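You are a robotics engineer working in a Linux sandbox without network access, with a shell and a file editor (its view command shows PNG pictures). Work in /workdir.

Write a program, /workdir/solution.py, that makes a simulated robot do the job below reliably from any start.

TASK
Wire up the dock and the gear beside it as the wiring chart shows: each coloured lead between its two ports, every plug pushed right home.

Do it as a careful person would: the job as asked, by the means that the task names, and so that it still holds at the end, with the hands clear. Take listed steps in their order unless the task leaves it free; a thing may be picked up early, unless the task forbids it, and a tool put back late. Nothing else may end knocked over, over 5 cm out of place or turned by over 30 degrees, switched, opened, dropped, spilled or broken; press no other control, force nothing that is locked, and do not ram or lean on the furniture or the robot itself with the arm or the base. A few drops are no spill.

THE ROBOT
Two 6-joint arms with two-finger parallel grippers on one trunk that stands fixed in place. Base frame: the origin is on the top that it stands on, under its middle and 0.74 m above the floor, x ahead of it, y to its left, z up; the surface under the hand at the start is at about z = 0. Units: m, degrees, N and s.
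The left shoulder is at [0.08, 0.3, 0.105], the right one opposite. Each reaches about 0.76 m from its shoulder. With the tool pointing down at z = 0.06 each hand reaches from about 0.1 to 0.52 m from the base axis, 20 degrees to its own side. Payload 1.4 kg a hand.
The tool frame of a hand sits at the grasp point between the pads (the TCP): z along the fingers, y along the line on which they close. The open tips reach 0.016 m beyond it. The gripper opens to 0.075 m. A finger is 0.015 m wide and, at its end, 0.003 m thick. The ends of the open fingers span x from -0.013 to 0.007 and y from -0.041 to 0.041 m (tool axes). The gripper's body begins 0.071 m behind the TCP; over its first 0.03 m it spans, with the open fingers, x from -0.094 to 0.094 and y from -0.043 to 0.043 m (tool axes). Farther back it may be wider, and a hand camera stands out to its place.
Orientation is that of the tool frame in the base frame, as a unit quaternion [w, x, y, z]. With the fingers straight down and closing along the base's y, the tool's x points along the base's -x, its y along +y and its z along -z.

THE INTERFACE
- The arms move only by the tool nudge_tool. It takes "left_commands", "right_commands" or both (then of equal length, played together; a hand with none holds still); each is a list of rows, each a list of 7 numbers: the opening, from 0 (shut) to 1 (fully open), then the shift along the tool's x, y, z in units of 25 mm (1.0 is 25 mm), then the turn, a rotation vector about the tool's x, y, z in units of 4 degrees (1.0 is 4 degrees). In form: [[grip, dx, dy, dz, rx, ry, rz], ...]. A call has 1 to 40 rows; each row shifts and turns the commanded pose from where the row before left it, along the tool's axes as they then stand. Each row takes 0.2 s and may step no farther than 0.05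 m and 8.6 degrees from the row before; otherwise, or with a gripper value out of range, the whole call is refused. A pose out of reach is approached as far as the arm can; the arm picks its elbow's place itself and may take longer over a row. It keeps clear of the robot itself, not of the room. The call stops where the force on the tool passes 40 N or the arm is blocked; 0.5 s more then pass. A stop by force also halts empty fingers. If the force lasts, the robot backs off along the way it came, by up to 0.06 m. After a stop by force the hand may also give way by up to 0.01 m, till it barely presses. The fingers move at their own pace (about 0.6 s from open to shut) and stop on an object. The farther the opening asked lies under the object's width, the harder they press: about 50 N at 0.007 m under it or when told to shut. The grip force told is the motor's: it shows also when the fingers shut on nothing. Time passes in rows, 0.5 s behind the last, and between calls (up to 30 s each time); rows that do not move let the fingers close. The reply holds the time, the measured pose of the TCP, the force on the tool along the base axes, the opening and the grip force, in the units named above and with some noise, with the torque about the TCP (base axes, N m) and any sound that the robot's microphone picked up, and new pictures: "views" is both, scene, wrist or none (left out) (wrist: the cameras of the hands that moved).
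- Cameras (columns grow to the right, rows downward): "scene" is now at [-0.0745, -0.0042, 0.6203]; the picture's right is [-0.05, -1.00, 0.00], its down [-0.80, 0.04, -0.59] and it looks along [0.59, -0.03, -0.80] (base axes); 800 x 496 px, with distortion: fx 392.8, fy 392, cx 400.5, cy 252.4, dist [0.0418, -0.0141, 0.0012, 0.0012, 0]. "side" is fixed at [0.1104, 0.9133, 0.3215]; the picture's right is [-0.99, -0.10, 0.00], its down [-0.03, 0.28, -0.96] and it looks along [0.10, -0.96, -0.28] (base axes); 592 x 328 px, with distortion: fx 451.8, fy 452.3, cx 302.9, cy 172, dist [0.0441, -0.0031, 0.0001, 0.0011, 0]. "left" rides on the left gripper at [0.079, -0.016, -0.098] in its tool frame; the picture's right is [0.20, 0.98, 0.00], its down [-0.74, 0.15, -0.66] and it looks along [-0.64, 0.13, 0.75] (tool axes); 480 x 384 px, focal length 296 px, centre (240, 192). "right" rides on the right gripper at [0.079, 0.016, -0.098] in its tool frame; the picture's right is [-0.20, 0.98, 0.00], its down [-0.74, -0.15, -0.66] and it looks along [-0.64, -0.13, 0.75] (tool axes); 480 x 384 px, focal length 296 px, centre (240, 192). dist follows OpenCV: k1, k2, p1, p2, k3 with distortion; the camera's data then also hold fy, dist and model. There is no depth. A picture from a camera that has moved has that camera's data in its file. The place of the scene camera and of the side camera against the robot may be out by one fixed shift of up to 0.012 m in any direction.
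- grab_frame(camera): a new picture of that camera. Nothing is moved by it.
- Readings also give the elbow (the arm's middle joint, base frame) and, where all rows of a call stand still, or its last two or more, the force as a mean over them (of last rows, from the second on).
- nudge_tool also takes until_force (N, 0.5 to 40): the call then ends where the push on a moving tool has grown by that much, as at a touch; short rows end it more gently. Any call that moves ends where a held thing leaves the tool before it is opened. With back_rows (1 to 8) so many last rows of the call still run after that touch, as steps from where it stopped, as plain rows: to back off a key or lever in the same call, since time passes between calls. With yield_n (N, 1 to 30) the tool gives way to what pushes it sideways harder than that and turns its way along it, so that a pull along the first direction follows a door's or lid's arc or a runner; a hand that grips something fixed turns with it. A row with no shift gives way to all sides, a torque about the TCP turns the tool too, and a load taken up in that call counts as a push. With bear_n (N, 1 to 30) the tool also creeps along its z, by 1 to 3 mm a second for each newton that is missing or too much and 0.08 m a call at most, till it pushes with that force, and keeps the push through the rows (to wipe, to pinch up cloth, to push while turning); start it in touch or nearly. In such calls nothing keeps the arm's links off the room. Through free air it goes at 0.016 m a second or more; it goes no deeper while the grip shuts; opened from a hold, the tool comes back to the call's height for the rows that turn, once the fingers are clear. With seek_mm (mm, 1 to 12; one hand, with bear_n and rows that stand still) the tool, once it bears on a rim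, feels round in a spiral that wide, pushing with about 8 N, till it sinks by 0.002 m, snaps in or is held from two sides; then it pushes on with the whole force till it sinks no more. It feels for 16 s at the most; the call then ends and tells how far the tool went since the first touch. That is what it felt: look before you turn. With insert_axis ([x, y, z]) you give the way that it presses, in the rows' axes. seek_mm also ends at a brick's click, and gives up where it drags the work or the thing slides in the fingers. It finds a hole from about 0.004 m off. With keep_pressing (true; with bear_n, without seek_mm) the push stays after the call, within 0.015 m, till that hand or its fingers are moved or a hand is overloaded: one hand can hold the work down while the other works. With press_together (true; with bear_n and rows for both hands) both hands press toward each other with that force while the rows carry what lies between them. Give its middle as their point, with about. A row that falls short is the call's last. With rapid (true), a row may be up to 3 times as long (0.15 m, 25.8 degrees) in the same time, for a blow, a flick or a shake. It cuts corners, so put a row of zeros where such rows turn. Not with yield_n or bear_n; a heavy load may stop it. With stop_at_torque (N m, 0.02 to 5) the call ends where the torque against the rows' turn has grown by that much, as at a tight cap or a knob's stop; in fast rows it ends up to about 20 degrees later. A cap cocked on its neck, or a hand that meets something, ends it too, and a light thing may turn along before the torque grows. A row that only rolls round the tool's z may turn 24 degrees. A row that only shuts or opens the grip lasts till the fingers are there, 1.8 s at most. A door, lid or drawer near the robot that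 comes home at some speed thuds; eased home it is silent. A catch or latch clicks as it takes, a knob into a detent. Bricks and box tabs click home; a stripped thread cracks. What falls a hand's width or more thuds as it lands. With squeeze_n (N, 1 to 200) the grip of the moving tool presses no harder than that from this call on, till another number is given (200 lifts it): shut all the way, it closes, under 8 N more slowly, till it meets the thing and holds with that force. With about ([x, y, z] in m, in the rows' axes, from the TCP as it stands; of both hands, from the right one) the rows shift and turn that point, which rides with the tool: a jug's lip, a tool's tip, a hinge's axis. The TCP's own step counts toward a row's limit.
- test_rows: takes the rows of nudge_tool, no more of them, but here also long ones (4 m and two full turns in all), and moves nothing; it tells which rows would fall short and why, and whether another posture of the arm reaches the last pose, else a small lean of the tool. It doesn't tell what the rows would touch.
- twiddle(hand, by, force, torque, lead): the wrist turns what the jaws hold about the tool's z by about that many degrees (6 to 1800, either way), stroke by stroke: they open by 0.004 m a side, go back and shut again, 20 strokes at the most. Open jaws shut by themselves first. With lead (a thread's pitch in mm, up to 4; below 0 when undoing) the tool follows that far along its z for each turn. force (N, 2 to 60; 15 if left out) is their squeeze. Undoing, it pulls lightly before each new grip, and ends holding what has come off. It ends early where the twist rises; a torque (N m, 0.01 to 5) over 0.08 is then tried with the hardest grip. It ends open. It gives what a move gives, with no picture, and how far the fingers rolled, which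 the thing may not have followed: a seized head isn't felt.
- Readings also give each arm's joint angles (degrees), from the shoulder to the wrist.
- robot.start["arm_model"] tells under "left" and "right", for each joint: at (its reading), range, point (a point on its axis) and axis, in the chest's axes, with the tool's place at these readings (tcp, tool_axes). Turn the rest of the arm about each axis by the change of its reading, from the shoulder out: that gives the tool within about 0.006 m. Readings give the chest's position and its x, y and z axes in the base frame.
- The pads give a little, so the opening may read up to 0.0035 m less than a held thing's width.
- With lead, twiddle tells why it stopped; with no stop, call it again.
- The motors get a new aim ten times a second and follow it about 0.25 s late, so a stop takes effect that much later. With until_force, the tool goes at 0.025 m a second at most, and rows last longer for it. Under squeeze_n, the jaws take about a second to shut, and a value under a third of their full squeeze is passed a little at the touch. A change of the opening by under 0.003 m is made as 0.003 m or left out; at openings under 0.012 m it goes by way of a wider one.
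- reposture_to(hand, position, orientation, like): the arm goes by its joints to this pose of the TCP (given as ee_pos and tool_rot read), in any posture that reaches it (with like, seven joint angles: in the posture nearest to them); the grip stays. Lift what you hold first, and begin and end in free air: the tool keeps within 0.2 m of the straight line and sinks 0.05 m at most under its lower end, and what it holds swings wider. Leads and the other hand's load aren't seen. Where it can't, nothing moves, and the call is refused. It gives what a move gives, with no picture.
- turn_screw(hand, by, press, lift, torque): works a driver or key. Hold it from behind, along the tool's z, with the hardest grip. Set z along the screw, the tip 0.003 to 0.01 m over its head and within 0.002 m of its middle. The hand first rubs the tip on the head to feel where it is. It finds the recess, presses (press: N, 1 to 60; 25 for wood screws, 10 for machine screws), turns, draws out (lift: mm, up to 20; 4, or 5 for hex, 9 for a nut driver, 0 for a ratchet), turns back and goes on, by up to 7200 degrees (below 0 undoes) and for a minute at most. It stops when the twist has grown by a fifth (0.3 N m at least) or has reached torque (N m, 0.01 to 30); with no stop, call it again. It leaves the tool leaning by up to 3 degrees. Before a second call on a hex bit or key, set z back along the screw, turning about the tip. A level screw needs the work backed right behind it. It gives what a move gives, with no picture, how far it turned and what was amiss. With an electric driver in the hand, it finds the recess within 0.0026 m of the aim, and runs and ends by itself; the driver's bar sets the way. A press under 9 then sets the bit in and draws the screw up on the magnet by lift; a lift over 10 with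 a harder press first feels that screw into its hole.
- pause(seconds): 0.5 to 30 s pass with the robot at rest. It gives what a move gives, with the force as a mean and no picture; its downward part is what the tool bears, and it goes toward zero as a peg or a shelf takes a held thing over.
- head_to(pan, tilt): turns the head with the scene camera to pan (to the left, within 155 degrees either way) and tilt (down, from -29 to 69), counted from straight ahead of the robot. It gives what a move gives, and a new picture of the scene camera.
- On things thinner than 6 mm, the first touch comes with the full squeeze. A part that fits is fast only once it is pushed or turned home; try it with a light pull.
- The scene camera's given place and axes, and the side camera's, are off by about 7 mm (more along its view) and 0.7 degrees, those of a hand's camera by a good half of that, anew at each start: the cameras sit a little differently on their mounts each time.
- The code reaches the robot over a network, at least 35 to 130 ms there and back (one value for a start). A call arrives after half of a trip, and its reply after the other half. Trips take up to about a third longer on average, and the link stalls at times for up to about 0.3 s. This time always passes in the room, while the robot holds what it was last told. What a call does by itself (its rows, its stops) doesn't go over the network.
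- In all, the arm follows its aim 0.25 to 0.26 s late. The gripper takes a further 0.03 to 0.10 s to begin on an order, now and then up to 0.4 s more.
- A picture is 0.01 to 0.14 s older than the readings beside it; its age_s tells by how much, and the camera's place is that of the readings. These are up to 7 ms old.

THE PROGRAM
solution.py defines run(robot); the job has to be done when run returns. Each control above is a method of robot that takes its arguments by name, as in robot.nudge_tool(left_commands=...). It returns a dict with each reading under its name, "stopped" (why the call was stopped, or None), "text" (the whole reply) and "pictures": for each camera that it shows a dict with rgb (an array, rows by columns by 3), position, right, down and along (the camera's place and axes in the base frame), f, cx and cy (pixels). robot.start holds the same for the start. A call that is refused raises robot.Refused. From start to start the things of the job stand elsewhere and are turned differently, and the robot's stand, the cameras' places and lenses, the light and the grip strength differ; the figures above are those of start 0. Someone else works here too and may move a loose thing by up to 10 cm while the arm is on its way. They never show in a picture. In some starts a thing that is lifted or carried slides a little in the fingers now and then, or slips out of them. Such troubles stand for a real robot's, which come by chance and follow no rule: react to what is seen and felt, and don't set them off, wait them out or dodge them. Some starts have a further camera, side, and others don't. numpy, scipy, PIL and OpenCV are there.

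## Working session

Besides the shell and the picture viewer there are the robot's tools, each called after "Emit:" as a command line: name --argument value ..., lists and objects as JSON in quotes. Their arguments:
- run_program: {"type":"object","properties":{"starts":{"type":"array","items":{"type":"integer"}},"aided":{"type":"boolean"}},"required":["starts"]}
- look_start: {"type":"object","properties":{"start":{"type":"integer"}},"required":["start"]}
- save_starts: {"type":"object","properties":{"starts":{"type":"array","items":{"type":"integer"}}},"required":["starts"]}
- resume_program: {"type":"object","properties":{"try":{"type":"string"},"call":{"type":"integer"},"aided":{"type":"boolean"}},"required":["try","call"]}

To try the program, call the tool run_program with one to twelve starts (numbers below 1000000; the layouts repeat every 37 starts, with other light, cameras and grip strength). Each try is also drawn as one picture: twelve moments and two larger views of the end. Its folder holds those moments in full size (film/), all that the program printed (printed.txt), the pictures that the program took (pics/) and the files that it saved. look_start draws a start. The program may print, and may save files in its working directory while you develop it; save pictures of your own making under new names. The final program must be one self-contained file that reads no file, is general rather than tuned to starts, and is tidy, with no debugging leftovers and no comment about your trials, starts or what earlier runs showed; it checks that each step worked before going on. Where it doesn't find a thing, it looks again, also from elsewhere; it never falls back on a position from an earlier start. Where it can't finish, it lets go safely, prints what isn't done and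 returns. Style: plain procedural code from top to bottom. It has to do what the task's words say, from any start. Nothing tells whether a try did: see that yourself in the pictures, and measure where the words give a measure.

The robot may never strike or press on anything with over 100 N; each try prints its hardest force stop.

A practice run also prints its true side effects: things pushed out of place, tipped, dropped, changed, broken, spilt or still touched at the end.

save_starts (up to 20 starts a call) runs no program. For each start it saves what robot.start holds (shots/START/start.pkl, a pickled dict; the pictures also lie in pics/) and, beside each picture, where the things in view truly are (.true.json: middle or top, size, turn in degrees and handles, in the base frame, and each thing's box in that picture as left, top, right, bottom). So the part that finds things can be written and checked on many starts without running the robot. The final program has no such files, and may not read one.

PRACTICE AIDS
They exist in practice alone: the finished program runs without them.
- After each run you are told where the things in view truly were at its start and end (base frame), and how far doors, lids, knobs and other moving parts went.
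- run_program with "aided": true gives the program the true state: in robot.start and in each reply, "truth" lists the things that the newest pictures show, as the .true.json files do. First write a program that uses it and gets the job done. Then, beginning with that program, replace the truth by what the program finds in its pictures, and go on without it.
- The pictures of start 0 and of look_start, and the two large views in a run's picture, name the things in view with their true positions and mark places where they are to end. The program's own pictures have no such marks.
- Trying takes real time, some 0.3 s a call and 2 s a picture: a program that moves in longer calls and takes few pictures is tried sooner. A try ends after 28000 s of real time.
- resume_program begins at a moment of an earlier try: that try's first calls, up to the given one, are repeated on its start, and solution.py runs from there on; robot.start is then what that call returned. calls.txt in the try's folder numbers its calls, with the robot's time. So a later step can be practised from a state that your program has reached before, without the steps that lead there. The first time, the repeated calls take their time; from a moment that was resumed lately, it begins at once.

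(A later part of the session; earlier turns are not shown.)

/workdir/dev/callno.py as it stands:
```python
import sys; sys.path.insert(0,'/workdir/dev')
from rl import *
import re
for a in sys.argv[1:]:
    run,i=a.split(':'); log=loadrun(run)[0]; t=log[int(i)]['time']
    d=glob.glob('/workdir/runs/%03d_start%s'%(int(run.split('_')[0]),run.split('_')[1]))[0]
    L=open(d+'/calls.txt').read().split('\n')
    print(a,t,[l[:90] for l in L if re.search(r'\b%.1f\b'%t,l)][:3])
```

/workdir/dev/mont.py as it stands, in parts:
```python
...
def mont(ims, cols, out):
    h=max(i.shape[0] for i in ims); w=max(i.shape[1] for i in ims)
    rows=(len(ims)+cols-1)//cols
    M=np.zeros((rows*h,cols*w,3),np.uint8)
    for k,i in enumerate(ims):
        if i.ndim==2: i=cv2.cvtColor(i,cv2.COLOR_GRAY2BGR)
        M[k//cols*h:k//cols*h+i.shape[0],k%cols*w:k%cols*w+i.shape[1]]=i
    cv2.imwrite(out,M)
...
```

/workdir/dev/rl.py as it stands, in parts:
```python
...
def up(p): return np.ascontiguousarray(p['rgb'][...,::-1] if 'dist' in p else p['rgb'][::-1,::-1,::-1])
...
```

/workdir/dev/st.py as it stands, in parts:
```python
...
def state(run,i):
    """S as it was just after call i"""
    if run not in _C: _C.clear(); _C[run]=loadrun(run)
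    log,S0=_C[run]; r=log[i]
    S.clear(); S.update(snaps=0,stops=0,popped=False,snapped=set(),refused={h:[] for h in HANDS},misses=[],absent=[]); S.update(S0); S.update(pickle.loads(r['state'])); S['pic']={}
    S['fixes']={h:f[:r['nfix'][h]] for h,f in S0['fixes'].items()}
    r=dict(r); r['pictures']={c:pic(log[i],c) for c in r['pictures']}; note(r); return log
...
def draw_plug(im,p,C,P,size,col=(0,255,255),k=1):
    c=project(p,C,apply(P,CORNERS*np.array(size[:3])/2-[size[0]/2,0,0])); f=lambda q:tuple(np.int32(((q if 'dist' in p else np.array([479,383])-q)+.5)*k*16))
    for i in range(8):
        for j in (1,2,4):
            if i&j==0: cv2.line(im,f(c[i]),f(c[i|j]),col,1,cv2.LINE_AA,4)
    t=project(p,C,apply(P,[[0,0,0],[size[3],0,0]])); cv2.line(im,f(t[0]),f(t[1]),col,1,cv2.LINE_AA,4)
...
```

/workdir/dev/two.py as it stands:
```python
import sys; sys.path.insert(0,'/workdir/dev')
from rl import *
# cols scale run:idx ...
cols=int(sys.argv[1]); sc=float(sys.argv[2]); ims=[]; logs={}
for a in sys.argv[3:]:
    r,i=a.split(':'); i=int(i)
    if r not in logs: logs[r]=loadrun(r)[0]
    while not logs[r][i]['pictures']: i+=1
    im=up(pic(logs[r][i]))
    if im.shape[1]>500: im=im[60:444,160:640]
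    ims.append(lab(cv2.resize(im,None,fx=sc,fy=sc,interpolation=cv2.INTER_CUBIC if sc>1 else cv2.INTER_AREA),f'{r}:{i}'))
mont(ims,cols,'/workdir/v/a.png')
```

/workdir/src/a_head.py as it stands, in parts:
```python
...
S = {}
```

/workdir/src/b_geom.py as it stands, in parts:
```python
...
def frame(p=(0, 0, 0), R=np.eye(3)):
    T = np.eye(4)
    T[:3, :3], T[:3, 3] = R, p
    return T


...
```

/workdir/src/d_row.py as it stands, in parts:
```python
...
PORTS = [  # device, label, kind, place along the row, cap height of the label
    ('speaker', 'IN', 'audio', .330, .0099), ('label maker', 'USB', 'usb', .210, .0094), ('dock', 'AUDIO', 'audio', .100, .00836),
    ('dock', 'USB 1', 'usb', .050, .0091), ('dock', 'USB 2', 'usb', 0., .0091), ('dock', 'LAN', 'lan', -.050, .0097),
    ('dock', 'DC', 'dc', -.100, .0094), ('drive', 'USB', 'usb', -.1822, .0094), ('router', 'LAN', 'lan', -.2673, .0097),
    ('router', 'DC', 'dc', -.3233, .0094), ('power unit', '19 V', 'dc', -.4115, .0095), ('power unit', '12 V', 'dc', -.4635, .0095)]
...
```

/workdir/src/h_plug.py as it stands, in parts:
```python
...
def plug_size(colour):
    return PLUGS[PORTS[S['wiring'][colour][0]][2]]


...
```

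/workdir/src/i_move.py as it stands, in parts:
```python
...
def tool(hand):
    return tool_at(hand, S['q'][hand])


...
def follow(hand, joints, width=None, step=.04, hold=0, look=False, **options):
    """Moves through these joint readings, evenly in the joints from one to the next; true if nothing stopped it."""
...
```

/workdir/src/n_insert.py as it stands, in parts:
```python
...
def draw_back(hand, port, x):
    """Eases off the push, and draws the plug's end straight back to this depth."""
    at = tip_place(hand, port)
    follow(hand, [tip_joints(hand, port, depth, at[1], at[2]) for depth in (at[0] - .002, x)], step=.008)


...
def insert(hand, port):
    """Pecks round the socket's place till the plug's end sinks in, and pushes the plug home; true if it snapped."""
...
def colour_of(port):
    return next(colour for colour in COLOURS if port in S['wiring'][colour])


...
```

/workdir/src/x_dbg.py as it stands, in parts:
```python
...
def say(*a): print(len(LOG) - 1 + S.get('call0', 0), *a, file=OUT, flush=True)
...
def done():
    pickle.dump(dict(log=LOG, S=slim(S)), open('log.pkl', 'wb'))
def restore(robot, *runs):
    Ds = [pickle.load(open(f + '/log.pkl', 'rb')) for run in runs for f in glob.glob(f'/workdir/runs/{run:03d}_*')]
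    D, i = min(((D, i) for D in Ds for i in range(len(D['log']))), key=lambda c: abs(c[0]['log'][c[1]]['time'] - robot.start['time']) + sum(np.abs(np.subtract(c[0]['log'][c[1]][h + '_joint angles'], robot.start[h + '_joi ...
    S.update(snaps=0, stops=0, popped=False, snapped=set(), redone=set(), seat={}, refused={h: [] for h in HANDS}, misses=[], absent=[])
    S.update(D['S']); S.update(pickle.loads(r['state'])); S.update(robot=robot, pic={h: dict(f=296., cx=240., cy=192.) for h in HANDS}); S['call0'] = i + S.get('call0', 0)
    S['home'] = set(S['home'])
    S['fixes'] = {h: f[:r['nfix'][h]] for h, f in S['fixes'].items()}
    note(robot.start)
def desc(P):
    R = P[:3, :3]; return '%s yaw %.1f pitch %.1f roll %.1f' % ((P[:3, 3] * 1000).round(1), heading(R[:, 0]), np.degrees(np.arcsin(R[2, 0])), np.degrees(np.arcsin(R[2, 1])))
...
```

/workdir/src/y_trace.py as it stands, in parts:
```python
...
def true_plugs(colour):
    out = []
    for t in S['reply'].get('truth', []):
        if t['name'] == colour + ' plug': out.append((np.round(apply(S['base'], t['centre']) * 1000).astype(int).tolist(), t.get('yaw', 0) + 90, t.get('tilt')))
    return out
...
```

View /workdir/v/a.png

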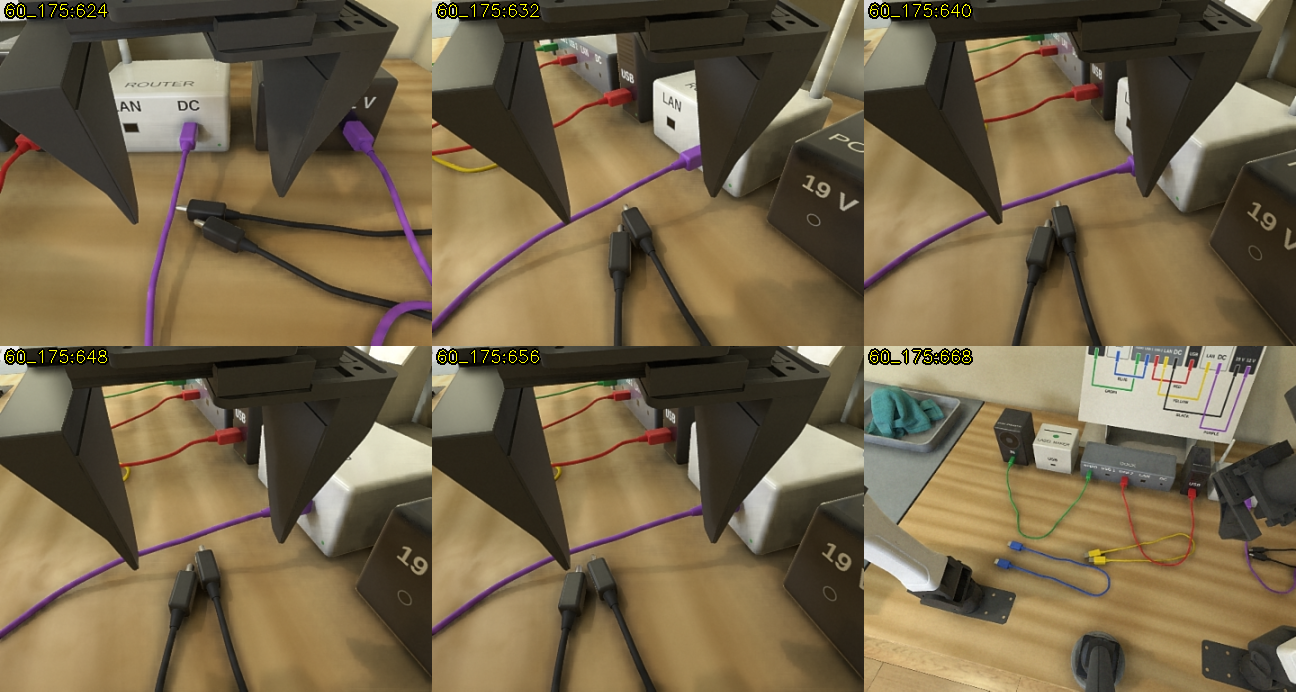

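```bash
cd /workdir && W=170 ./lg 60_163 166 260; cat > dev/pk2.py <<'E'
import re,sys,glob
# for each plug_in: rise, feel gain, number of pecks, winning peck
rows=[]
for n in sys.argv[1:]:
  for f in sorted(glob.glob(f'/workdir/runs/0{n}_start*/dbg.txt')):
    pecks=[];rise=None;feel=None;tk=None
    for l in open(f):
        w=l.split()
        if len(w)<2: continue
        v=[list(map(float,x.split())) for x in re.findall(r'\[([-\d\. ]+)\]',l)]
        if w[1] in('take','take_in_two_grips'): tk=(w[1][-5:],l.split('->')[1].split()[0],v[-2] if w[1]=='take' and len(v)>1 else v[-1] if v else None)
        if w[1]=='rear_rise': rise=l.split('->')[1].split()[0]; tilt=l.split('tilt')[1].split()[0]; pecks=[]
        if w[1]=='feel': feel=v[-2][0] if len(v)>1 else None
        if w[1]=='peck': pecks.append((float(w[2]),float(w[3])))
        if w[1]=='plug_in' and len(pecks)>3: print(f.split('/')[-2],w[0],w[2],w[3],w[4],w[-1],'n',len(pecks),pecks[-1],'rise',rise,'tilt',tilt,'feel',feel,tk)
        if w[1]=='plug_in': pecks=[]
E
python3 dev/pk2.py 49 50 51 52 53 60
```

```text
166 choose_plug -> red [-103 -26.6 6] yaw 61.4 sure 0.95 [4]
167 look_closely right -> red [-99.1 -25.3 6] yaw 62.7 sure 1.14 clutter 0
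171 take right 0.0290 -> 0.0168 off [0.9 -0.5 0.7] F [-1 -1 4]
174 rear_rise right red -> -0.0025 tilt 45.3 tcp in plug [-27 0 11.9]
180 feel [-6.9 -0.1 7] [2.3 -0.3 13.3] [2.8 -0.8 13.5] [3.7 -1.4 14] [0.5 -0.9 13.9] True
184 peck 0.0 0.3 [-4.1 -2.5 1.3] [-3 -0.3 -0.3] [-1.3 -0.1 -2.1] [0.7 -0.7 -0.9] [-10 -3 -1]
189 peck 0.0 -0.7 [-2.9 -0.7 1.8] [-1.5 0.8 -0.9] [-1.4 0.1 -2.5] [0.3 -0.8 -1.2] [-10 -3 -0]
194 peck 0.0 1.3 [-4 0.6 3.8] [-1.4 -0.4 1.4] [-1 -0.7 -1.4] [0.4 -1.3 -0.1] [-9 -3 -3]
199 peck 0.0 -1.7 [-4.8 0.8 0.7] [-1.4 -1.3 -2.5] [-1.1 -0.8 -4] [0.4 -1.1 -2.9] [-8 -2 -2]
204 peck 0.0 2.3 [-3.6 0.4 5.6] [-2.8 -1.9 1.3] [-1.1 -0.2 1] [1 -0.9 3.2] [-11 -2 0]
209 peck 1.1 0.3 [-4.4 0.4 1.8] [-2.7 -0.5 -0.8] [-1 1 -1.7] [0.5 0.1 -0.1] [-4 4 -2]
214 peck -1.1 0.3 [-4.8 -2.2 1.3] [-1.2 0 1.5] [-0.6 -1 1] [0.4 -1.9 1] [-9 -4 -5]
219 peck 0.0 -2.7 [-4.8 -0.6 0] [-1.4 -1.1 -3] [-0.3 -0.5 -5.9] [1.2 -1.1 -4.5] [-8 -1 -1]
224 peck 0.0 3.3 [-3.7 0.1 6.4] [-1.8 -0.4 3.4] [-1.2 -0.7 2.1] [0.6 -1.8 3.7] [-7 2 0]
229 peck 1.1 -0.9 [-4.4 -0.5 1] [-1.6 1.4 0.2] [-1 0.9 -2.6] [0.7 -0.2 -1.7] [-6 4 -1]
234 peck -1.1 -0.9 [-3.9 -0.7 2] [-1.4 -1.6 -0.7] [-0.9 -2 -3.4] [0.3 -2.5 -1.6] [-10 -0 -1]
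239 peck 1.1 1.5 [-3.4 1.3 4.2] [-1.4 1.2 2.3] [-1.2 0.6 -0.8] [0.3 0.1 1.1] [-4 7 1]
244 peck -1.1 1.5 [-3.8 -1.8 4.1] [-1.4 -2 2.6] [-1.1 -0.2 -0.6] [0.4 -0.7 0.9] [-9 -4 -3]
246 plug_in right red 4 -> False
250 put_away right 4 -> None
258 look_closely left -> red [-122.6 32.1 6] yaw 40.1 sure 1.13 clutter 0
049_start40 405 right yellow 8 570 n 5 (0.0, 2.3) rise None tilt 45.2 feel 4.5 ('take', '0.0152', [-0.7, -0.7, 0.3])
049_start40 727 left yellow 5 1053 n 13 (-1.1, 1.5) rise None tilt 45.2 feel -3.4 ('grips', '0.0148', [-1.1, -0.6, 0.3])
049_start44 424 right yellow 5 629 n 13 (-1.1, 1.5) rise 0.0028 tilt 45.4 feel -1.7 ('grips', '0.0150', [-0.2, 1.1, -0.2])
049_start44 622 left green 2 913 n 13 (-1.1, 1.5) rise None tilt 45.3 feel 1.2 ('grips', '0.0110', [1.1, 0.7, 0.0])
049_start48 170 right black 10 264 n 5 (0.0, 2.3) rise 0.0038 tilt 29.8 feel 12.2 ('take', '0.0119', [0.1, -0.0, 0.1])
049_start49 476 left green 0 692 n 5 (0.0, 2.3) rise -0.0052 tilt 47.6 feel 8.5 ('grips', '0.0109', [0.1, 0.5, -0.5])
049_start55 580 right yellow 5 880 n 13 (-1.1, 1.5) rise -0.0030 tilt 45.3 feel -5.3 ('grips', '0.0150', [0.9, -0.1, 0.5])
049_start55 1090 right green 2 1710 n 5 (0.0, 2.3) rise 0.0020 tilt 45.7 feel 5.5 ('grips', '0.0107', [0.8, -1.3, 0.3])
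049_start58 134 right purple 11 204 n 8 (0.0, -2.7) rise None tilt 30.2 feel -5.6 ('grips', '0.0120', [-0.1, 0.2, 0.2])
049_start71 203 right black 10 303 n 5 (0.0, 2.3) rise -0.0009 tilt 38.5 feel 9.5 ('grips', '0.0118', [-1.2, -0.3, 2.2])
049_start71 396 right red 7 569 n 11 (-1.1, -0.9) rise 0.0034 tilt 44.1 feel 7.2 ('grips', '0.0170', [0.3, -2.5, 1.2])
049_start71 578 left green 0 825 n 9 (0.0, 3.3) rise None tilt 46.9 feel 3.2 ('grips', '0.0109', [-0.8, -0.8, 1.7])
049_start71 645 left blue 1 910 n 6 (1.1, 0.3) rise 0.0012 tilt 45.3 feel 1.9 ('take', '0.0166', [1.2, 0.1, -0.5])
050_start55 970 right black 6 1531 n 5 (0.0, 2.3) rise 0.0043 tilt 45.4 feel 6.7 ('grips', '0.0120', [0.4, 0.4, 0.9])
052_start100 936 right blue 3 1438 n 7 (-1.1, 0.3) rise 0.0027 tilt 30.0 feel 7.9 ('grips', '0.0170', [0.1, -0.1, 0.4])
052_start100 1465 left green 2 2213 n 13 (-1.1, 1.5) rise -0.0022 tilt 45.8 feel 6.3 ('grips', '0.0111', [2.1, -2.1, 2.4])
052_start100 1692 left green 2 2524 n 13 (-1.1, 1.5) rise -0.0048 tilt 45.1 feel 4.8 ('grips', '0.0111', [-0.3, 0.4, 2.2])
052_start100 1981 right blue 3 2976 n 5 (0.0, 2.3) rise 0.0023 tilt 38.3 feel 1.2 ('take', '0.0170', [-0.7, -0.6, 0.3])
052_start109 441 left red 7 606 n 9 (0.0, 3.3) rise 0.0036 tilt 45.1 feel 7.7 ('grips', '0.0172', [0.1, -0.5, 0.4])
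052_start77 294 right red 7 425 n 13 (-1.1, 1.5) rise 0.0044 tilt 43.3 feel 2.0 ('grips', '0.0170', [-2.3, -4.8, 0.5])
052_start77 392 right red 7 560 n 13 (-1.1, 1.5) rise None tilt 46.2 feel 5.7 ('grips', '0.0173', [-4.3, 2.0, 9.8])
052_start77 570 right yellow 5 796 n 4 (0.0, -1.7) rise -0.0005 tilt 36.2 feel 2.8 ('grips', '0.0150', [-0.1, -5.9, -0.8])
052_start82 275 right purple 11 453 n 5 (0.0, 2.3) rise 0.0028 tilt 30.3 feel 12.8 ('take', '0.0122', [-0.5, 0.4, 0.4])
052_start95 401 right yellow 8 609 n 4 (0.0, -1.7) rise 0.0027 tilt 43.8 feel 2.5 ('grips', '0.0150', [-1.7, -3.7, -0.7])
052_start95 736 right black 6 1148 n 7 (-1.1, 0.3) rise -0.0022 tilt 30.0 feel 0.5 ('grips', '0.0123', [-1.0, 0.0, -0.5])
052_start95 818 right black 6 1251 n 5 (0.0, 2.3) rise 0.0042 tilt 45.1 feel 1.7 ('grips', '0.0120', [-1.7, 0.4, -0.3])
053_start111 683 left green 0 996 n 5 (0.0, 2.3) rise 0.0031 tilt 47.3 feel 1.8 ('take', '0.0108', [1.4, 0.0, 0.3])
053_start114 542 left green 2 804 n 5 (0.0, 2.3) rise 0.0025 tilt 30.0 feel 8.1 ('grips', '0.0109', [0.3, 0.1, 0.3])
053_start118 2485 right red 4 4123 n 5 (0.0, 2.3) rise 0.0046 tilt 46.0 feel 3.7 ('grips', '0.0168', [1.9, 1.0, 1.8])
053_start119 603 right black 6 893 n 5 (0.0, 2.3) rise 0.0013 tilt 45.4 feel 4.5 ('take', '0.0119', [-0.4, 1.0, -0.8])
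053_start126 1131 right black 6 1681 n 13 (-1.1, 1.5) rise -0.0050 tilt 38.7 feel 2.3 ('grips', '0.0122', [0.7, 1.0, 0.3])
053_start132 243 right purple 11 315 n 13 (-1.1, 1.5) rise 0.0054 tilt 28.6 feel 8.8 ('grips', '0.0121', [-5.0, -3.5, 9.1])
053_start132 886 right black 6 1256 n 13 (-1.1, 1.5) rise 0.0027 tilt 44.7 feel 1.5 ('take', '0.0120', [-0.4, 0.6, -0.2])
060_start155 169 right purple 11 241 n 11 (-1.1, -0.9) rise None tilt 45.7 feel 6.2 ('grips', '0.0121', [-0.5, 1.2, 0.4])
060_start155 325 right black 6 466 n 7 (-1.1, 0.3) rise None tilt 38.7 feel -8.2 ('grips', '0.0121', [0.1, 1.2, 0.2])
060_start155 558 left green 2 785 n 13 (-1.1, 1.5) rise None tilt 45.5 feel -1.6 ('grips', '0.0110', [0.4, 0.6, 0.3])
060_start160 557 left green 0 811 n 13 (-1.1, 1.5) rise 0.0017 tilt 46.9 feel -2.7 ('grips', '0.0106', [0.3, 0.8, -0.1])
060_start160 679 right black 6 995 n 5 (0.0, 2.3) rise 0.0017 tilt 45.0 feel 6.4 ('take', '0.0118', [-0.3, 0.1, -0.1])
060_start163 246 right red 4 357 n 13 (-1.1, 1.5) rise -0.0025 tilt 45.3 feel 3.7 ('take', '0.0168', [0.9, -0.5, 0.7])
060_start166 324 right black 10 482 n 13 (-1.1, 1.5) rise None tilt 43.8 feel -5.4 ('grips', '0.0118', [-1.6, -2.6, 1.8])
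060_start175 186 right purple 11 274 n 13 (-1.1, 1.5) rise 0.0038 tilt 45.4 feel 7.7 ('grips', '0.0122', [1.8, 0.7, -0.2])
060_start175 524 right red 4 726 n 9 (0.0, 3.3) rise 0.0030 tilt 45.0 feel 2.2 ('take', '0.0168', [-0.5, -0.1, -0.1])
```

```bash
cd /workdir && sed 's/if w\[1\]==.plug_in. and len(pecks)>3/if w[1]=="plug_in" and pecks and rise and rise!="None" and float(rise)<-.0008/' dev/pk2.py > /tmp/pk3.py; python3 /tmp/pk3.py 49 50 51 52 53 60 | cut -c1-110; rm -f v/a.png; python3 dev/two.py 4 0.8 60_163:173 60_163:175 60_155:479 60_160:477 60_166:246 60_175:106 53_126:1052 53_132:806
```

```text
049_start43 475 left green 0 709 n 1 (0.0, 0.3) rise -0.0024 tilt 47.0 feel 5.7 ('grips', '0.0110', [0.5, -0.4
049_start48 457 left green 2 696 n 1 (0.0, 0.3) rise -0.0020 tilt 30.1 feel 8.0 ('grips', '0.0108', [0.1, 0.2,
049_start49 476 left green 0 692 n 5 (0.0, 2.3) rise -0.0052 tilt 47.6 feel 8.5 ('grips', '0.0109', [0.1, 0.5,
049_start55 580 right yellow 5 880 n 13 (-1.1, 1.5) rise -0.0030 tilt 45.3 feel -5.3 ('grips', '0.0150', [0.9,
049_start56 424 left yellow 5 620 n 1 (0.0, 0.3) rise -0.0026 tilt 30.5 feel 8.8 ('grips', '0.0152', [1.1, 0.5
049_start58 773 right black 10 1290 n 1 (0.0, 0.3) rise -0.0009 tilt 38.8 feel 1.7 ('grips', '0.0120', [0.3, 1
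049_start64 115 right purple 11 194 n 1 (0.0, 0.3) rise -0.0010 tilt 30.3 feel 8.4 ('grips', '0.0120', [0.9, 0
049_start71 203 right black 10 303 n 5 (0.0, 2.3) rise -0.0009 tilt 38.5 feel 9.5 ('grips', '0.0118', [-1.2, -
052_start100 326 right red 4 467 n 2 (0.0, -0.7) rise -0.0020 tilt 45.5 feel 1.8 ('grips', '0.0170', [-0.8, 0.
052_start100 1465 left green 2 2213 n 13 (-1.1, 1.5) rise -0.0022 tilt 45.8 feel 6.3 ('grips', '0.0111', [2.1,
052_start100 1692 left green 2 2524 n 13 (-1.1, 1.5) rise -0.0048 tilt 45.1 feel 4.8 ('grips', '0.0111', [-0.3
052_start108 540 left green 0 760 n 1 (0.0, 0.3) rise -0.0024 tilt 47.5 feel -1.9 ('take', '0.0109', [0.4, 0.8
052_start109 310 left yellow 5 450 n 1 (0.0, 0.3) rise -0.0050 tilt 30.2 feel 13.7 ('grips', '0.0151', [0.9, 0
052_start74 555 left green 0 842 n 2 (0.0, -0.7) rise -0.0048 tilt 47.0 feel 8.1 ('grips', '0.0109', [-0.4, 1.
052_start81 97 right purple 11 152 n 1 (0.0, 0.3) rise -0.0044 tilt 29.9 feel 11.6 ('grips', '0.0119', [0.1, 0
052_start83 181 right black 10 275 n 1 (0.0, 0.3) rise -0.0011 tilt 45.4 feel 1.6 ('grips', '0.0118', [0.2, 1.
052_start86 450 left green 0 655 n 1 (0.0, 0.3) rise -0.0032 tilt 47.3 feel 5.6 ('grips', '0.0109', [0.4, 0.4,
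052_start92 424 right red 7 643 n 2 (0.0, -0.7) rise -0.0012 tilt 45.5 feel 0.8 ('grips', '0.0170', [-0.6, 0.7
052_start95 736 right black 6 1148 n 7 (-1.1, 0.3) rise -0.0022 tilt 30.0 feel 0.5 ('grips', '0.0123', [-1.0, 
053_start117 490 left green 0 708 n 1 (0.0, 0.3) rise -0.0027 tilt 46.9 feel 7.6 ('grips', '0.0110', [1.0, 0.0
053_start123 486 left green 0 745 n 1 (0.0, 0.3) rise -0.0039 tilt 47.3 feel 5.9 ('grips', '0.0109', [-0.0, 1.
053_start126 88 right purple 11 131 n 1 (0.0, 0.3) rise -0.0010 tilt 45.2 feel 2.4 ('take', '0.0117', [0.1, 0.
053_start126 119 right purple 9 173 n 1 (0.0, 0.3) rise -0.0014 tilt 44.9 feel 4.5 ('take', '0.0117', [-0.3, -
053_start126 1131 right black 6 1681 n 13 (-1.1, 1.5) rise -0.0050 tilt 38.7 feel 2.3 ('grips', '0.0122', [0.7
053_start137 421 left green 0 605 n 3 (0.0, 1.3) rise -0.0014 tilt 46.8 feel 1.1 ('grips', '0.0108', [0.3, 0.1
060_start163 246 right red 4 357 n 13 (-1.1, 1.5) rise -0.0025 tilt 45.3 feel 3.7 ('take', '0.0168', [0.9, -0.
060_start169 482 left green 0 728 n 1 (0.0, 0.3) rise -0.0020 tilt 47.6 feel 4.1 ('grips', '0.0107', [0.1, 0.5
060_start169 521 left green 2 783 n 1 (0.0, 0.3) rise -0.0038 tilt 30.0 feel 2.2 ('grips', '0.0107', [-0.3, -0
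060_start182 192 right purple 11 286 n 1 (0.0, 0.3) rise -0.0010 tilt 45.2 feel 1.2 ('grips', '0.0120', [-1.8,
060_start182 681 right yellow 8 968 n 1 (0.0, 0.3) rise -0.0009 tilt 45.2 feel 2.9 ('take', '0.0151', [1.3, 1.
060_start183 361 left yellow 5 524 n 2 (0.0, -0.7) rise -0.0035 tilt 30.1 feel 11.0 ('grips', '0.0149', [0.1, 
```

View /workdir/v/a.png

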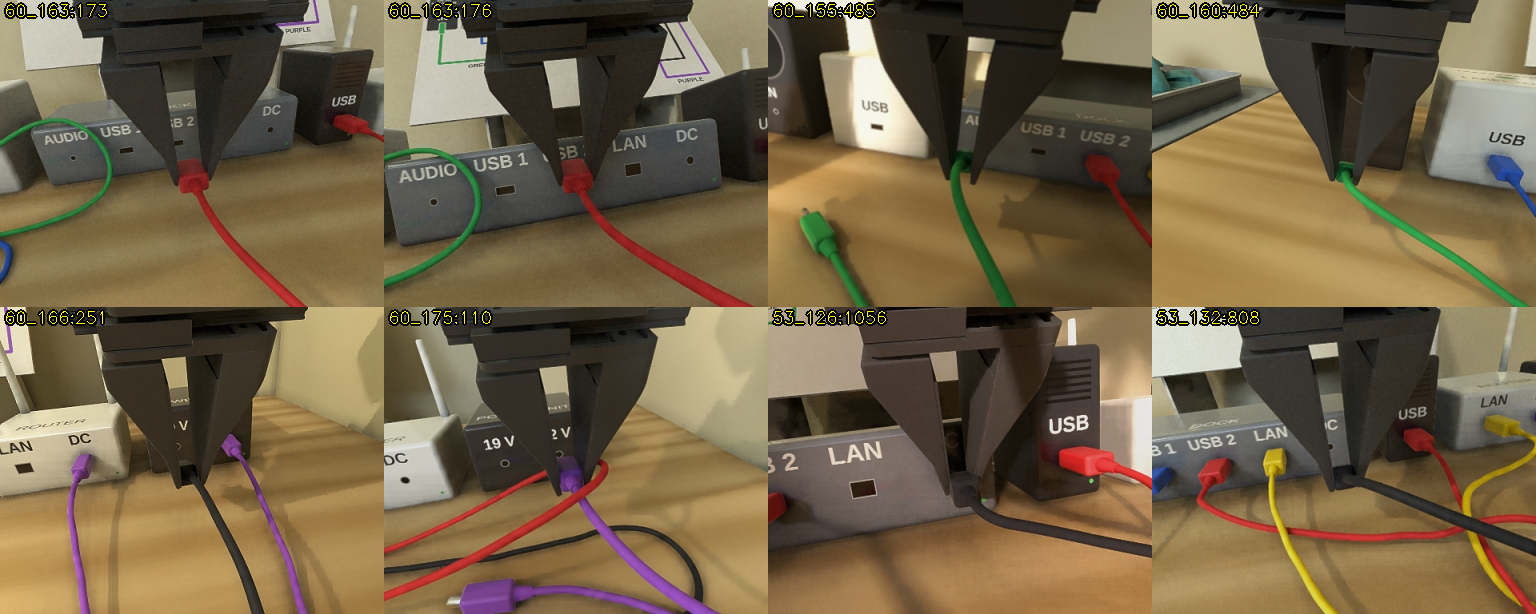

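```bash
cd /workdir && cat dev/rise.py; sed -n 1,60p src/h_plug.py
```

```text
import glob,re,sys,numpy as np
R=[]
for f in sorted(glob.glob('/workdir/runs/%s_*/dbg.txt'%sys.argv[1])):
    cur=None
    for l in open(f):
        w=l.split()
        if w[1]=='rear_rise':
            v=list(map(float,re.findall(r'\[([-\d\. e]+)\]',l)[0].split())); cur=[None if w[5]=='None' else float(w[5])*1000,v[2],v[0],0,w[3],f[14:26]+':'+w[0]]
        elif w[1]=='peck' and cur: cur[3]+=1
        elif w[1]=='plug_in' and cur: R.append(cur+[w[6]=='True', int(w[0])-int(cur[5].split(':')[1])]); cur=None
def st(name,S):
    if S: print('%-16s n %3d ok %3d (%.0f%%) pecks %.1f'%(name,len(S),sum(r[6] for r in S),100*np.mean([r[6] for r in S]),np.mean([r[3] for r in S])))
R=[r for r in R if r[7]>0]
st('None',[r for r in R if r[0] is None])
for a,b in ((-9,-2),(-2,-1),(-1,0),(0,1),(1,2),(2,3),(3,4),(4,9)): st('rise %d..%d'%(a,b),[r for r in R if r[0] is not None and a<=r[0]<b])
for a,b in ((0,8),(8,10),(10,12),(12,13),(13,14),(14,16),(16,30)): st('height %d..%d'%(a,b),[r for r in R if a<=r[1]<b])
print([(r[5],r[4],r[1],r[6],r[3]) for r in R if r[0] is None])


# ---------------------------------------------------------------- plugs in pictures
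# A plug's frame lies in the middle of its body's front: x toward the tip, y across its width.

PLUGS = {  # the body's length, width and height, and the length of the tip
    'audio': (.028, .012, .012, .014), 'usb': (.028, .018, .012, .009), 'lan': (.028, .016, .014, .013), 'dc': (.028, .013, .013, .010)}
COLOURS = ('green', 'blue', 'red', 'yellow', 'black', 'purple')
INKS = np.array([[52, 31, 48], [57, 48, 29], [26, 57, 59], [6, 11, 46], [65, 66, 69], [36, 51, 28]])  # what each takes of red, green and blue
WOOD = np.array([171., 135, 82])
ROUNDING, RELIEF = .002, (.010, .0048, .003)
GLOBE = np.array([rot(v)[2] for v in np.random.default_rng(0).normal(size=(80, 3)) * 2])
RING = np.array([[0, np.cos(a), np.sin(a)] for a in np.arange(10) * np.pi / 5])


def plug_size(colour):
    return PLUGS[PORTS[S['wiring'][colour][0]][2]]


def pale_yellow(rgb):
    """How surely each pixel shows a sunlit yellow: bright, and less orange than the wood around it."""
    r, g, b = np.moveaxis(cv2.GaussianBlur(rgb, (0, 0), .7), 2, 0)
    hue = (g - b) / (np.maximum(r - b, 0) + 4)
    around = cv2.medianBlur(np.uint8(np.clip(hue, 0, 1) * 255), 61) / np.float32(255)
    return np.clip(np.min([(hue - np.maximum(.76, around + .12)) / .16, (g - 190) / 32, (g - b - 60) / 16, (r - g + 15) / 10], 0) + .5, 0, 1)


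def colour_maps(pic):
    """For each lead's colour, how surely each pixel shows it, from 0 to 1. The desk's wood sets the white balance."""
    if 'maps' not in pic:
        rgb = pic['rgb'].astype(np.float32)
        r, g, b = rgb[::4, ::4].reshape(-1, 3).T
        wood = (r > g) & (g > b) & (r - b > .3 * r) & (r - b < .68 * r) & (g > .6 * r) & (r > 70) & (r < 250)
        desk = np.median(np.c_[r, g, b][wood], 0) if wood.sum() > 200 else WOOD
        r, g, b = np.moveaxis(rgb * np.float32(np.clip(WOOD / desk * desk[1] / WOOD[1], .85, 1.2)), 2, 0)
        top = np.maximum(np.maximum(r, g), b) + 12
        glare = np.clip((rgb[..., :2].min(2) - 235) / 80, 0, 1)
        tints = {'green': ((g - np.maximum(r, b)) / top, .14, .3), 'blue': (np.minimum(b - r, 3 * (g - r) + 10) / top - (b <= g), .16, .36),
                 'red': ((r - g - abs(g - b)) / top, .27, .45), 'yellow': ((np.minimum(r, g) - b) / top + glare, .45, .24),
                 'purple': ((np.minimum(r, b) - g) / top, .1, .26)}
        maps = pic['maps'] = {colour: np.clip((tint - half) / span + .5, 0, 1) for colour, (tint, half, span) in tints.items()}
        if 'dist' in pic:  # from afar, blue and the wood's orange cancel out at a lead's edges
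            maps['blue'] = np.clip(2.2 * cv2.GaussianBlur(maps['blue'], (0, 0), .8), 0, 1)
        else:
            maps['yellow'] = np.maximum(maps['yellow'], pale_yellow(rgb))
        warmth = 2 * r - b
        shade = np.percentile(warmth[::4, ::4].ravel()[wood], 12) if wood.sum() > 200 else 150
        around = cv2.morphologyEx(cv2.blur(warmth, (3, 3)), cv2.MORPH_CLOSE, np.ones((17, 17) if 'dist' in pic else (51, 51)))
        limit = .44 * shade + .22 * np.maximum(around, shade)
        dark = (1 - np.maximum(warmth, g) / limit) / .7
        if 'dist' not in pic:  # from close by, a shadow is as brown as the wood and a black lead is not
            brown = cv2.GaussianBlur((r - b) / top, (0, 0), .6)
            dark = np.minimum(dark, (.86 - brown / (np.median(brown[::4, ::4].ravel()[wood]) if wood.sum() > 200 else .5)) / .3)
            dark = cv2.morphologyEx(dark, cv2.MORPH_OPEN, np.ones((3, 3)))
        maps['black'] = np.clip(dark + .5, 0, 1) * (1 - np.max(list(maps.values()), 0))
    return pic['maps']


def hull_distance(points, pixels):
```

```bash
cd /workdir && python3 dev/rise.py '0[456]*' | cut -c1-200 | head -16; cat > /tmp/a.py <<'E'
import sys; sys.path.insert(0,'/workdir/dev')
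from st import *
ims=[]
for run,i,hand,col in (('60_163',173,'right','red'),('60_163',260,'left','red'),('60_182',244,'right','red'),('60_155',485,'left','green'),('60_160',484,'left','green'),('60_166',251,'right','black'),('53_132',808,'right','black'),('60_175',110,'right','purple')):
    log=state(run,i)
    while hand not in log[i]['pictures'] or hand not in pickle.loads(log[i]['state'])['load']: i+=1
    state(run,i)
    p=S['pic'][hand]; k=4
    im=cv2.resize(up(p),None,fx=k,fy=k,interpolation=cv2.INTER_CUBIC)
    im=np.uint8(np.clip(255*(im/255.)**.7,0,255))
    draw_plug(im,p,S['mount'][hand],S['load'][hand],plug_size(col),k=k)
    ims.append(lab(np.ascontiguousarray(im[160*k:260*k,195*k:285*k]),f'{run}:{i}'))
mont(ims,4,'/workdir/v/a.png')
E
rm -f v/a.png; python3 /tmp/a.py
```

```text
None             n  41 ok  19 (46%) pecks 7.0
rise -9..-2      n  25 ok  15 (60%) pecks 4.2
rise -2..-1      n  13 ok  11 (85%) pecks 2.2
rise -1..0       n  78 ok  76 (97%) pecks 1.1
rise 0..1        n 354 ok 351 (99%) pecks 1.1
rise 1..2        n 335 ok 334 (100%) pecks 1.2
rise 2..3        n 126 ok 121 (96%) pecks 1.8
rise 3..4        n  54 ok  48 (89%) pecks 2.6
rise 4..9        n  39 ok  29 (74%) pecks 3.4
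height 8..10     n  24 ok  24 (100%) pecks 1.2
height 10..12    n 813 ok 774 (95%) pecks 1.5
height 12..13    n 189 ok 177 (94%) pecks 1.8
height 13..14    n  26 ok  22 (85%) pecks 2.9
height 14..16    n  10 ok   7 (70%) pecks 2.8
height 16..30    n   3 ok   0 (0%) pecks 13.0
[('041_start9/d:196', 'black', 11.2, False, 13), ('042_start12/:348', 'black', 12.0, False, 13), ('042_start15/:280', 'yellow', 10.6, True, 1), ('042_start15/:311', 'yellow', 10.9, True, 1), ('042_sta
```

View /workdir/v/a.png

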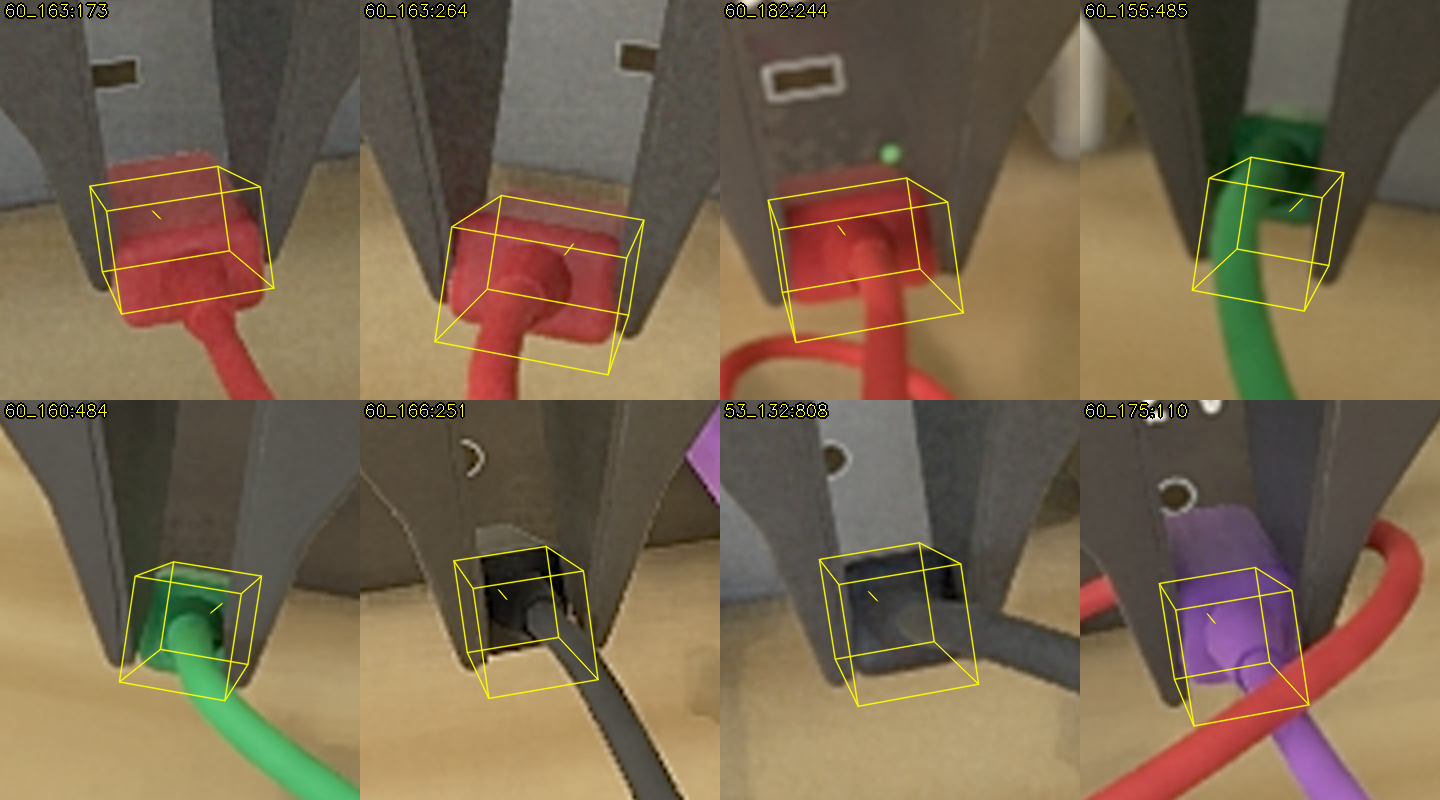

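```bash
cd /workdir && cat src/x_dbg.py src/y_trace.py src/t7.py; python3 dev/callno.py 60_163:244 60_155:556 60_160:555 60_166:322 53_132:884 53_126:1129 60_163:172 60_155:484 60_160:483 60_166:250 53_132:807
```

```text
import pickle, glob, time, sys
np.set_printoptions(precision=4, suppress=True, linewidth=170)
LOG = []
OUT = open('dbg.txt', 'w')
def say(*a): print(len(LOG) - 1 + S.get('call0', 0), *a, file=OUT, flush=True)
def slim(o):
    if isinstance(o, dict): return {k: slim(v) for k, v in o.items() if k not in ('rgb', 'maps', 'view', 'robot', 'reply', 'pic', 'hidden')}
    if isinstance(o, (list, tuple)): return type(o)(slim(v) for v in o)
    return o
_note = note
def note(reply):
    r = dict(reply); r['pictures'] = slim(reply['pictures'])
    r['state'] = pickle.dumps(slim({k: v for k, v in S.items() if k not in ('told', 'fixes')})); r['nfix'] = {h: len(f) for h, f in S['fixes'].items()}; r['aim'] = dict(S.get('aim', {})); LOG.append(r)
    for l in reply['text'].split('\n'):
        k = l.split(':')[0]
        if not (l == 'heard: snap' or k.startswith(('left_', 'right_', 'chest', 'head', 'time', 'picture')) or 'joints allow' in k or 'so far' in k): say('   >>', l[:300])
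    return _note(reply)
def show(h, tag=''):
    T = tool(h); r = S['reply']; R = T[:3, :3]
    say(tag, 'p', (T[:3, 3] * 1000).round(1), 'tilt %.1f roll %.1f yaw %.1f' % tuple(np.degrees([np.arcsin(-R[2, 0]), np.arcsin(R[2, 1]), np.arctan2(-R[0, 1], R[1, 1])])), 'F', r[h + '_contact_force'], 'w', r[h + '_width'], r[h + '_gripper_force'])
def done():
    pickle.dump(dict(log=LOG, S=slim(S)), open('log.pkl', 'wb'))
def restore(robot, *runs):
    Ds = [pickle.load(open(f + '/log.pkl', 'rb')) for run in runs for f in glob.glob(f'/workdir/runs/{run:03d}_*')]
    D, i = min(((D, i) for D in Ds for i in range(len(D['log']))), key=lambda c: abs(c[0]['log'][c[1]]['time'] - robot.start['time']) + sum(np.abs(np.subtract(c[0]['log'][c[1]][h + '_joint angles'], robot.start[h + '_joint angles'])).sum() for h in HANDS)); r = D['log'][i]
    S.update(snaps=0, stops=0, popped=False, snapped=set(), redone=set(), seat={}, refused={h: [] for h in HANDS}, misses=[], absent=[])
    S.update(D['S']); S.update(pickle.loads(r['state'])); S.update(robot=robot, pic={h: dict(f=296., cx=240., cy=192.) for h in HANDS}); S['call0'] = i + S.get('call0', 0)
    S['home'] = set(S['home'])
    S['fixes'] = {h: f[:r['nfix'][h]] for h, f in S['fixes'].items()}
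    note(robot.start)
def desc(P):
    R = P[:3, :3]; return '%s yaw %.1f pitch %.1f roll %.1f' % ((P[:3, 3] * 1000).round(1), heading(R[:, 0]), np.degrees(np.arcsin(R[2, 0])), np.degrees(np.arcsin(R[2, 1])))
def tr(name='plug'):
    return [(t['centre'], t.get('yaw'), t.get('tilt')) for t in S['reply'].get('truth', []) if name in t['name']]
def _fmt(v):
    if isinstance(v, np.ndarray) and v.shape == (4, 4): return desc(v)
    if isinstance(v, dict) and 'P' in v: return '%s %s sure %.2f' % (v.get('colour'), desc(v['P']), v.get('sure', -1))
    if isinstance(v, dict): return 'dict'
    if isinstance(v, float): return '%.4f' % v
    if isinstance(v, list): return 'list%d' % len(v)
    return str(v)[:60]
def _trace(name, after=None):
    f = globals()[name]
    def g(*a, **k):
        t0 = time.process_time(); r = f(*a, **k)
        say(name, *[_fmt(x) for x in a if not isinstance(x, (np.ndarray, dict, list))], '->', _fmt(r), after(r, *a, **k) if after else '', 't %.0f' % S['reply']['time'], 'cpu %.1f' % (time.process_time() - t0) if time.process_time() - t0 > 3 else '')
        return r
    globals()[name] = g
def true_plugs(colour):
    out = []
    for t in S['reply'].get('truth', []):
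        if t['name'] == colour + ' plug': out.append((np.round(apply(S['base'], t['centre']) * 1000).astype(int).tolist(), t.get('yaw', 0) + 90, t.get('tilt')))
    return out
_trace('rolled_pose'); _trace('get_ready'); _trace('choose_plug', lambda r, v: r and r['ports']); _trace('pass_on'); _trace('carry'); _trace('take_in_two_grips',lambda r,h,p,T,w,g,pl:desc(g)+' off %s'%(gap(pl['T'],tool(h))[:3]*1000).round(1)); _trace('put_away'); _trace('drag_cord'); _trace('plug_in'); _trace('push_anew'); _trace('look_at_port'); _trace('press_again'); _trace('search_desk'); _trace('follow_lead')
_trace('look_closely', lambda r, h, p: r and 'clutter %s%s' % (crowding(r), ''.join('x%d' % (c * 1000) for c in crossings(r)[::8])))
_trace('take', lambda r, h, T, w: 'off %s F %s' % ((gap(T, tool(h))[:3] * 1000).round(1), force(h).round(0)))
_trace('rear_rise', lambda r, h, c: 'tilt %.1f tcp in plug %s' % (np.degrees(np.arcsin(S['load'][h][2, 0])), (inv(S['load'][h])[:3, 3] * 1000).round(1)))
_follow = follow
TRACK = []
def follow(h, joints, *a, **k):
    r = _follow(h, joints, *a, **k)
    if TRACK: TRACK.append('%s%s' % ((tip_place(h, TRACK[0]) * 1000).round(1), '' if r else 'STOP'))
    return r
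_peck = peck
def peck(h, port, y, z, **k):
    TRACK[:] = [port]; r = _peck(h, port, y, z, **k); say('  peck %.1f %.1f' % (y * 1e3, z * 1e3), *TRACK[1:], force(h).round(0)); TRACK.clear(); return r
_ff = feel_front
def feel_front(h, port):
    TRACK[:] = [port]; r = _ff(h, port); say('  feel', *TRACK[1:], r); TRACK.clear(); return r
_ph = push_home
def push_home(h, port):
    TRACK[:] = [port]; r = _ph(h, port); say('  push', r, *TRACK[1:]); TRACK.clear(); return r
_cbs = correct_by_sight
def correct_by_sight(h):
    a = S['skew'] @ tool(h) @ S['load'][h]; r = _cbs(h); say('  sight', r, (gap(a, S['skew'] @ tool(h) @ S['load'][h])[:3] * 1000).round(1)); return r
def run(robot):
    restore(robot, 49)
    try:
        wire_all(12)
        for hand in HANDS: park(hand)
        print(sorted(S['home']))
    finally: done()
60_163:244 354.3 ['244 354.3 s nudge_tool']
60_155:556 782.7 ['675 782.7 s nudge_tool']
60_160:555 808.2 ['597 808.2 s nudge_tool']
60_166:322 478.4 ['345 478.4 s nudge_tool']
53_132:884 1252.3 ['1042 1252.3 s nudge_tool']
53_126:1129 1678.2 ['1206 1678.2 s nudge_tool']
60_163:172 262.4 ['172 262.4 s nudge_tool']
60_155:484 692.9 ['603 692.9 s nudge_tool']
60_160:483 718.1 ['525 718.1 s nudge_tool']
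60_166:250 385.1 ['273 385.1 s nudge_tool']
53_132:807 1155.7 ['965 1155.7 s nudge_tool']
```

```bash
cd /workdir && cat > src/t9.py <<'E'
def run(robot):
    global PECKS
    restore(robot, 53, 60)
    try:
        hand = next(iter(S['load']))
        port = min(range(12), key=lambda port: abs(PORTS[port][3] - tool(hand)[1, 3]))
        draw_back(hand, port, -.004)
        follow(hand, [], look=True)
        say('TRUTH', true_plugs(colour_of(port)), 'thought', desc(S['skew'] @ tool(hand) @ S['load'][hand] @ frame([-.014, 0, 0])))
        PECKS = [(0, z) for z in (4.3, -3.7, 5.3, -4.7, 6.3, -5.7, 7.3, -6.7, 8.3, -7.7)] + [(2.2, .3), (-2.2, .3), (2.2, 2.3), (-2.2, 2.3)]
        global feel_front
        feel_front = lambda hand, port: True
        say('RESULT', port, insert(hand, port))
    finally: done()
E
./mk t9.py
```

```text
(no output)
```

Emit:
resume_program --try "runs/060_start163" --call 244 --aided true

```text
start 163: the program ran to its end; ended at 487 s after 122 calls; force stops 0; side effects: ow red lead a is still touched; picture: runs/061_start163/film.png
truly, at the start (base frame, m): green lead middle [0.439, 0.176, 0.024]; green plug middle [0.376, 0.295, 0.006], turned 32.0 degrees; green plug middle [0.425, 0.316, 0.006], turned 32.0 degrees; blue lead middle [0.372, 0.245, 0.003]; blue plug middle [0.341, 0.389, 0.006], turned 2.0 degrees; blue plug middle [0.393, 0.383, 0.006], turned 2.0 degrees; red lead middle [0.316, -0.158, 0.003]; red plug middle [0.366, -0.021, 0.006], turned -30.0 degrees; red plug middle [0.407, -0.054, 0.006], turned -30.0 degrees; yellow lead middle [0.194, -0.185, 0.004]; yellow plug middle [0.208, -0.039, 0.007], turned -15.0 degrees; yellow plug middle [0.256, -0.06, 0.007], turned -15.0 degrees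; black lead middle [0.173, -0.333, 0.003]; black plug middle [0.163, -0.187, 0.007], turned -6.0 degrees; black plug middle [0.213, -0.2, 0.007], turned -6.0 degrees; purple lead middle [0.357, -0.377, 0.003]
truly, at the end (base frame, m): green lead middle [0.439, 0.176, 0.024]; green plug middle [0.376, 0.295, 0.006], turned 32.0 degrees; green plug middle [0.425, 0.316, 0.006], turned 32.0 degrees; blue lead middle [0.372, 0.245, 0.003]; blue plug middle [0.341, 0.389, 0.006], turned 2.0 degrees; blue plug middle [0.393, 0.383, 0.006], turned 2.0 degrees; red lead middle [0.316, -0.085, 0.015]; red plug middle [0.444, 0.008, 0.032], turned -90.0 degrees; red plug middle [0.455, -0.167, 0.03], turned -90.0 degrees; yellow lead middle [0.191, -0.185, 0.004]; yellow plug middle [0.208, -0.039, 0.007], turned -15.0 degrees; yellow plug middle [0.256, -0.06, 0.007], turned -17.0 degrees; black lead middle [0.166, -0.332, 0.003]; black plug middle [0.163, -0.187, 0.007], turned -6.0 degrees; black plug middle [0.213, -0.2, 0.007], turned -7.0 degrees; purple lead middle [0.319, -0.386, 0.012]
```

Emit:
resume_program --try "runs/060_start166" --call 345 --aided true

```text
start 166: the program ran to its end; ended at 500 s after 19 calls; force stops 1, the hardest at 40 N; side effects: ow black lead b is still touched; picture: runs/062_start166/film.png
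truly, at the start (base frame, m): green lead middle [0.329, 0.164, 0.003]; green plug middle [0.4, 0.296, 0.006], turned -38.0 degrees; green plug middle [0.436, 0.257, 0.006], turned -38.0 degrees; blue lead middle [0.165, 0.102, 0.003]; blue plug middle [0.154, 0.248, 0.006], turned -6.0 degrees; blue plug middle [0.205, 0.235, 0.006], turned -6.0 degrees; red lead middle [0.441, -0.154, 0.003]; red plug middle [0.404, -0.027, 0.006], turned 27.0 degrees; red plug middle [0.454, -0.011, 0.006], turned 26.0 degrees; yellow lead middle [0.22, -0.19, 0.003]; yellow plug middle [0.203, -0.038, 0.007], turned -16.0 degrees; yellow plug middle [0.251, -0.06, 0.007], turned -16.0 degrees; black lead middle [0.138, -0.416, 0.003]; black plug middle [0.137, -0.269, 0.007], turned -10.0 degrees; black plug middle [0.187, -0.286, 0.007], turned -10.0 degrees; purple lead middle [0.32, -0.52, 0.003]
truly, at the end (base frame, m): green lead middle [0.329, 0.164, 0.003]; green plug middle [0.4, 0.296, 0.006], turned -38.0 degrees; green plug middle [0.436, 0.257, 0.006], turned -38.0 degrees; blue lead middle [0.165, 0.102, 0.003]; blue plug middle [0.154, 0.248, 0.006], turned -6.0 degrees; blue plug middle [0.205, 0.235, 0.006], turned -6.0 degrees; red lead middle [0.345, -0.184, 0.012]; red plug middle [0.455, -0.267, 0.03], turned -90.0 degrees; red plug middle [0.455, -0.085, 0.029], turned -90.0 degrees; yellow lead middle [0.221, -0.19, 0.003]; yellow plug middle [0.203, -0.038, 0.007], turned -16.0 degrees; yellow plug middle [0.251, -0.06, 0.007], turned -16.0 degrees; black lead middle [0.242, -0.459, 0.009]; black plug middle [0.138, -0.27, 0.007], turned 9.0 degrees; black plug middle [0.455, -0.497, 0.031], turned -88.0 degrees; purple lead middle [0.319, -0.486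, 0.012]
```

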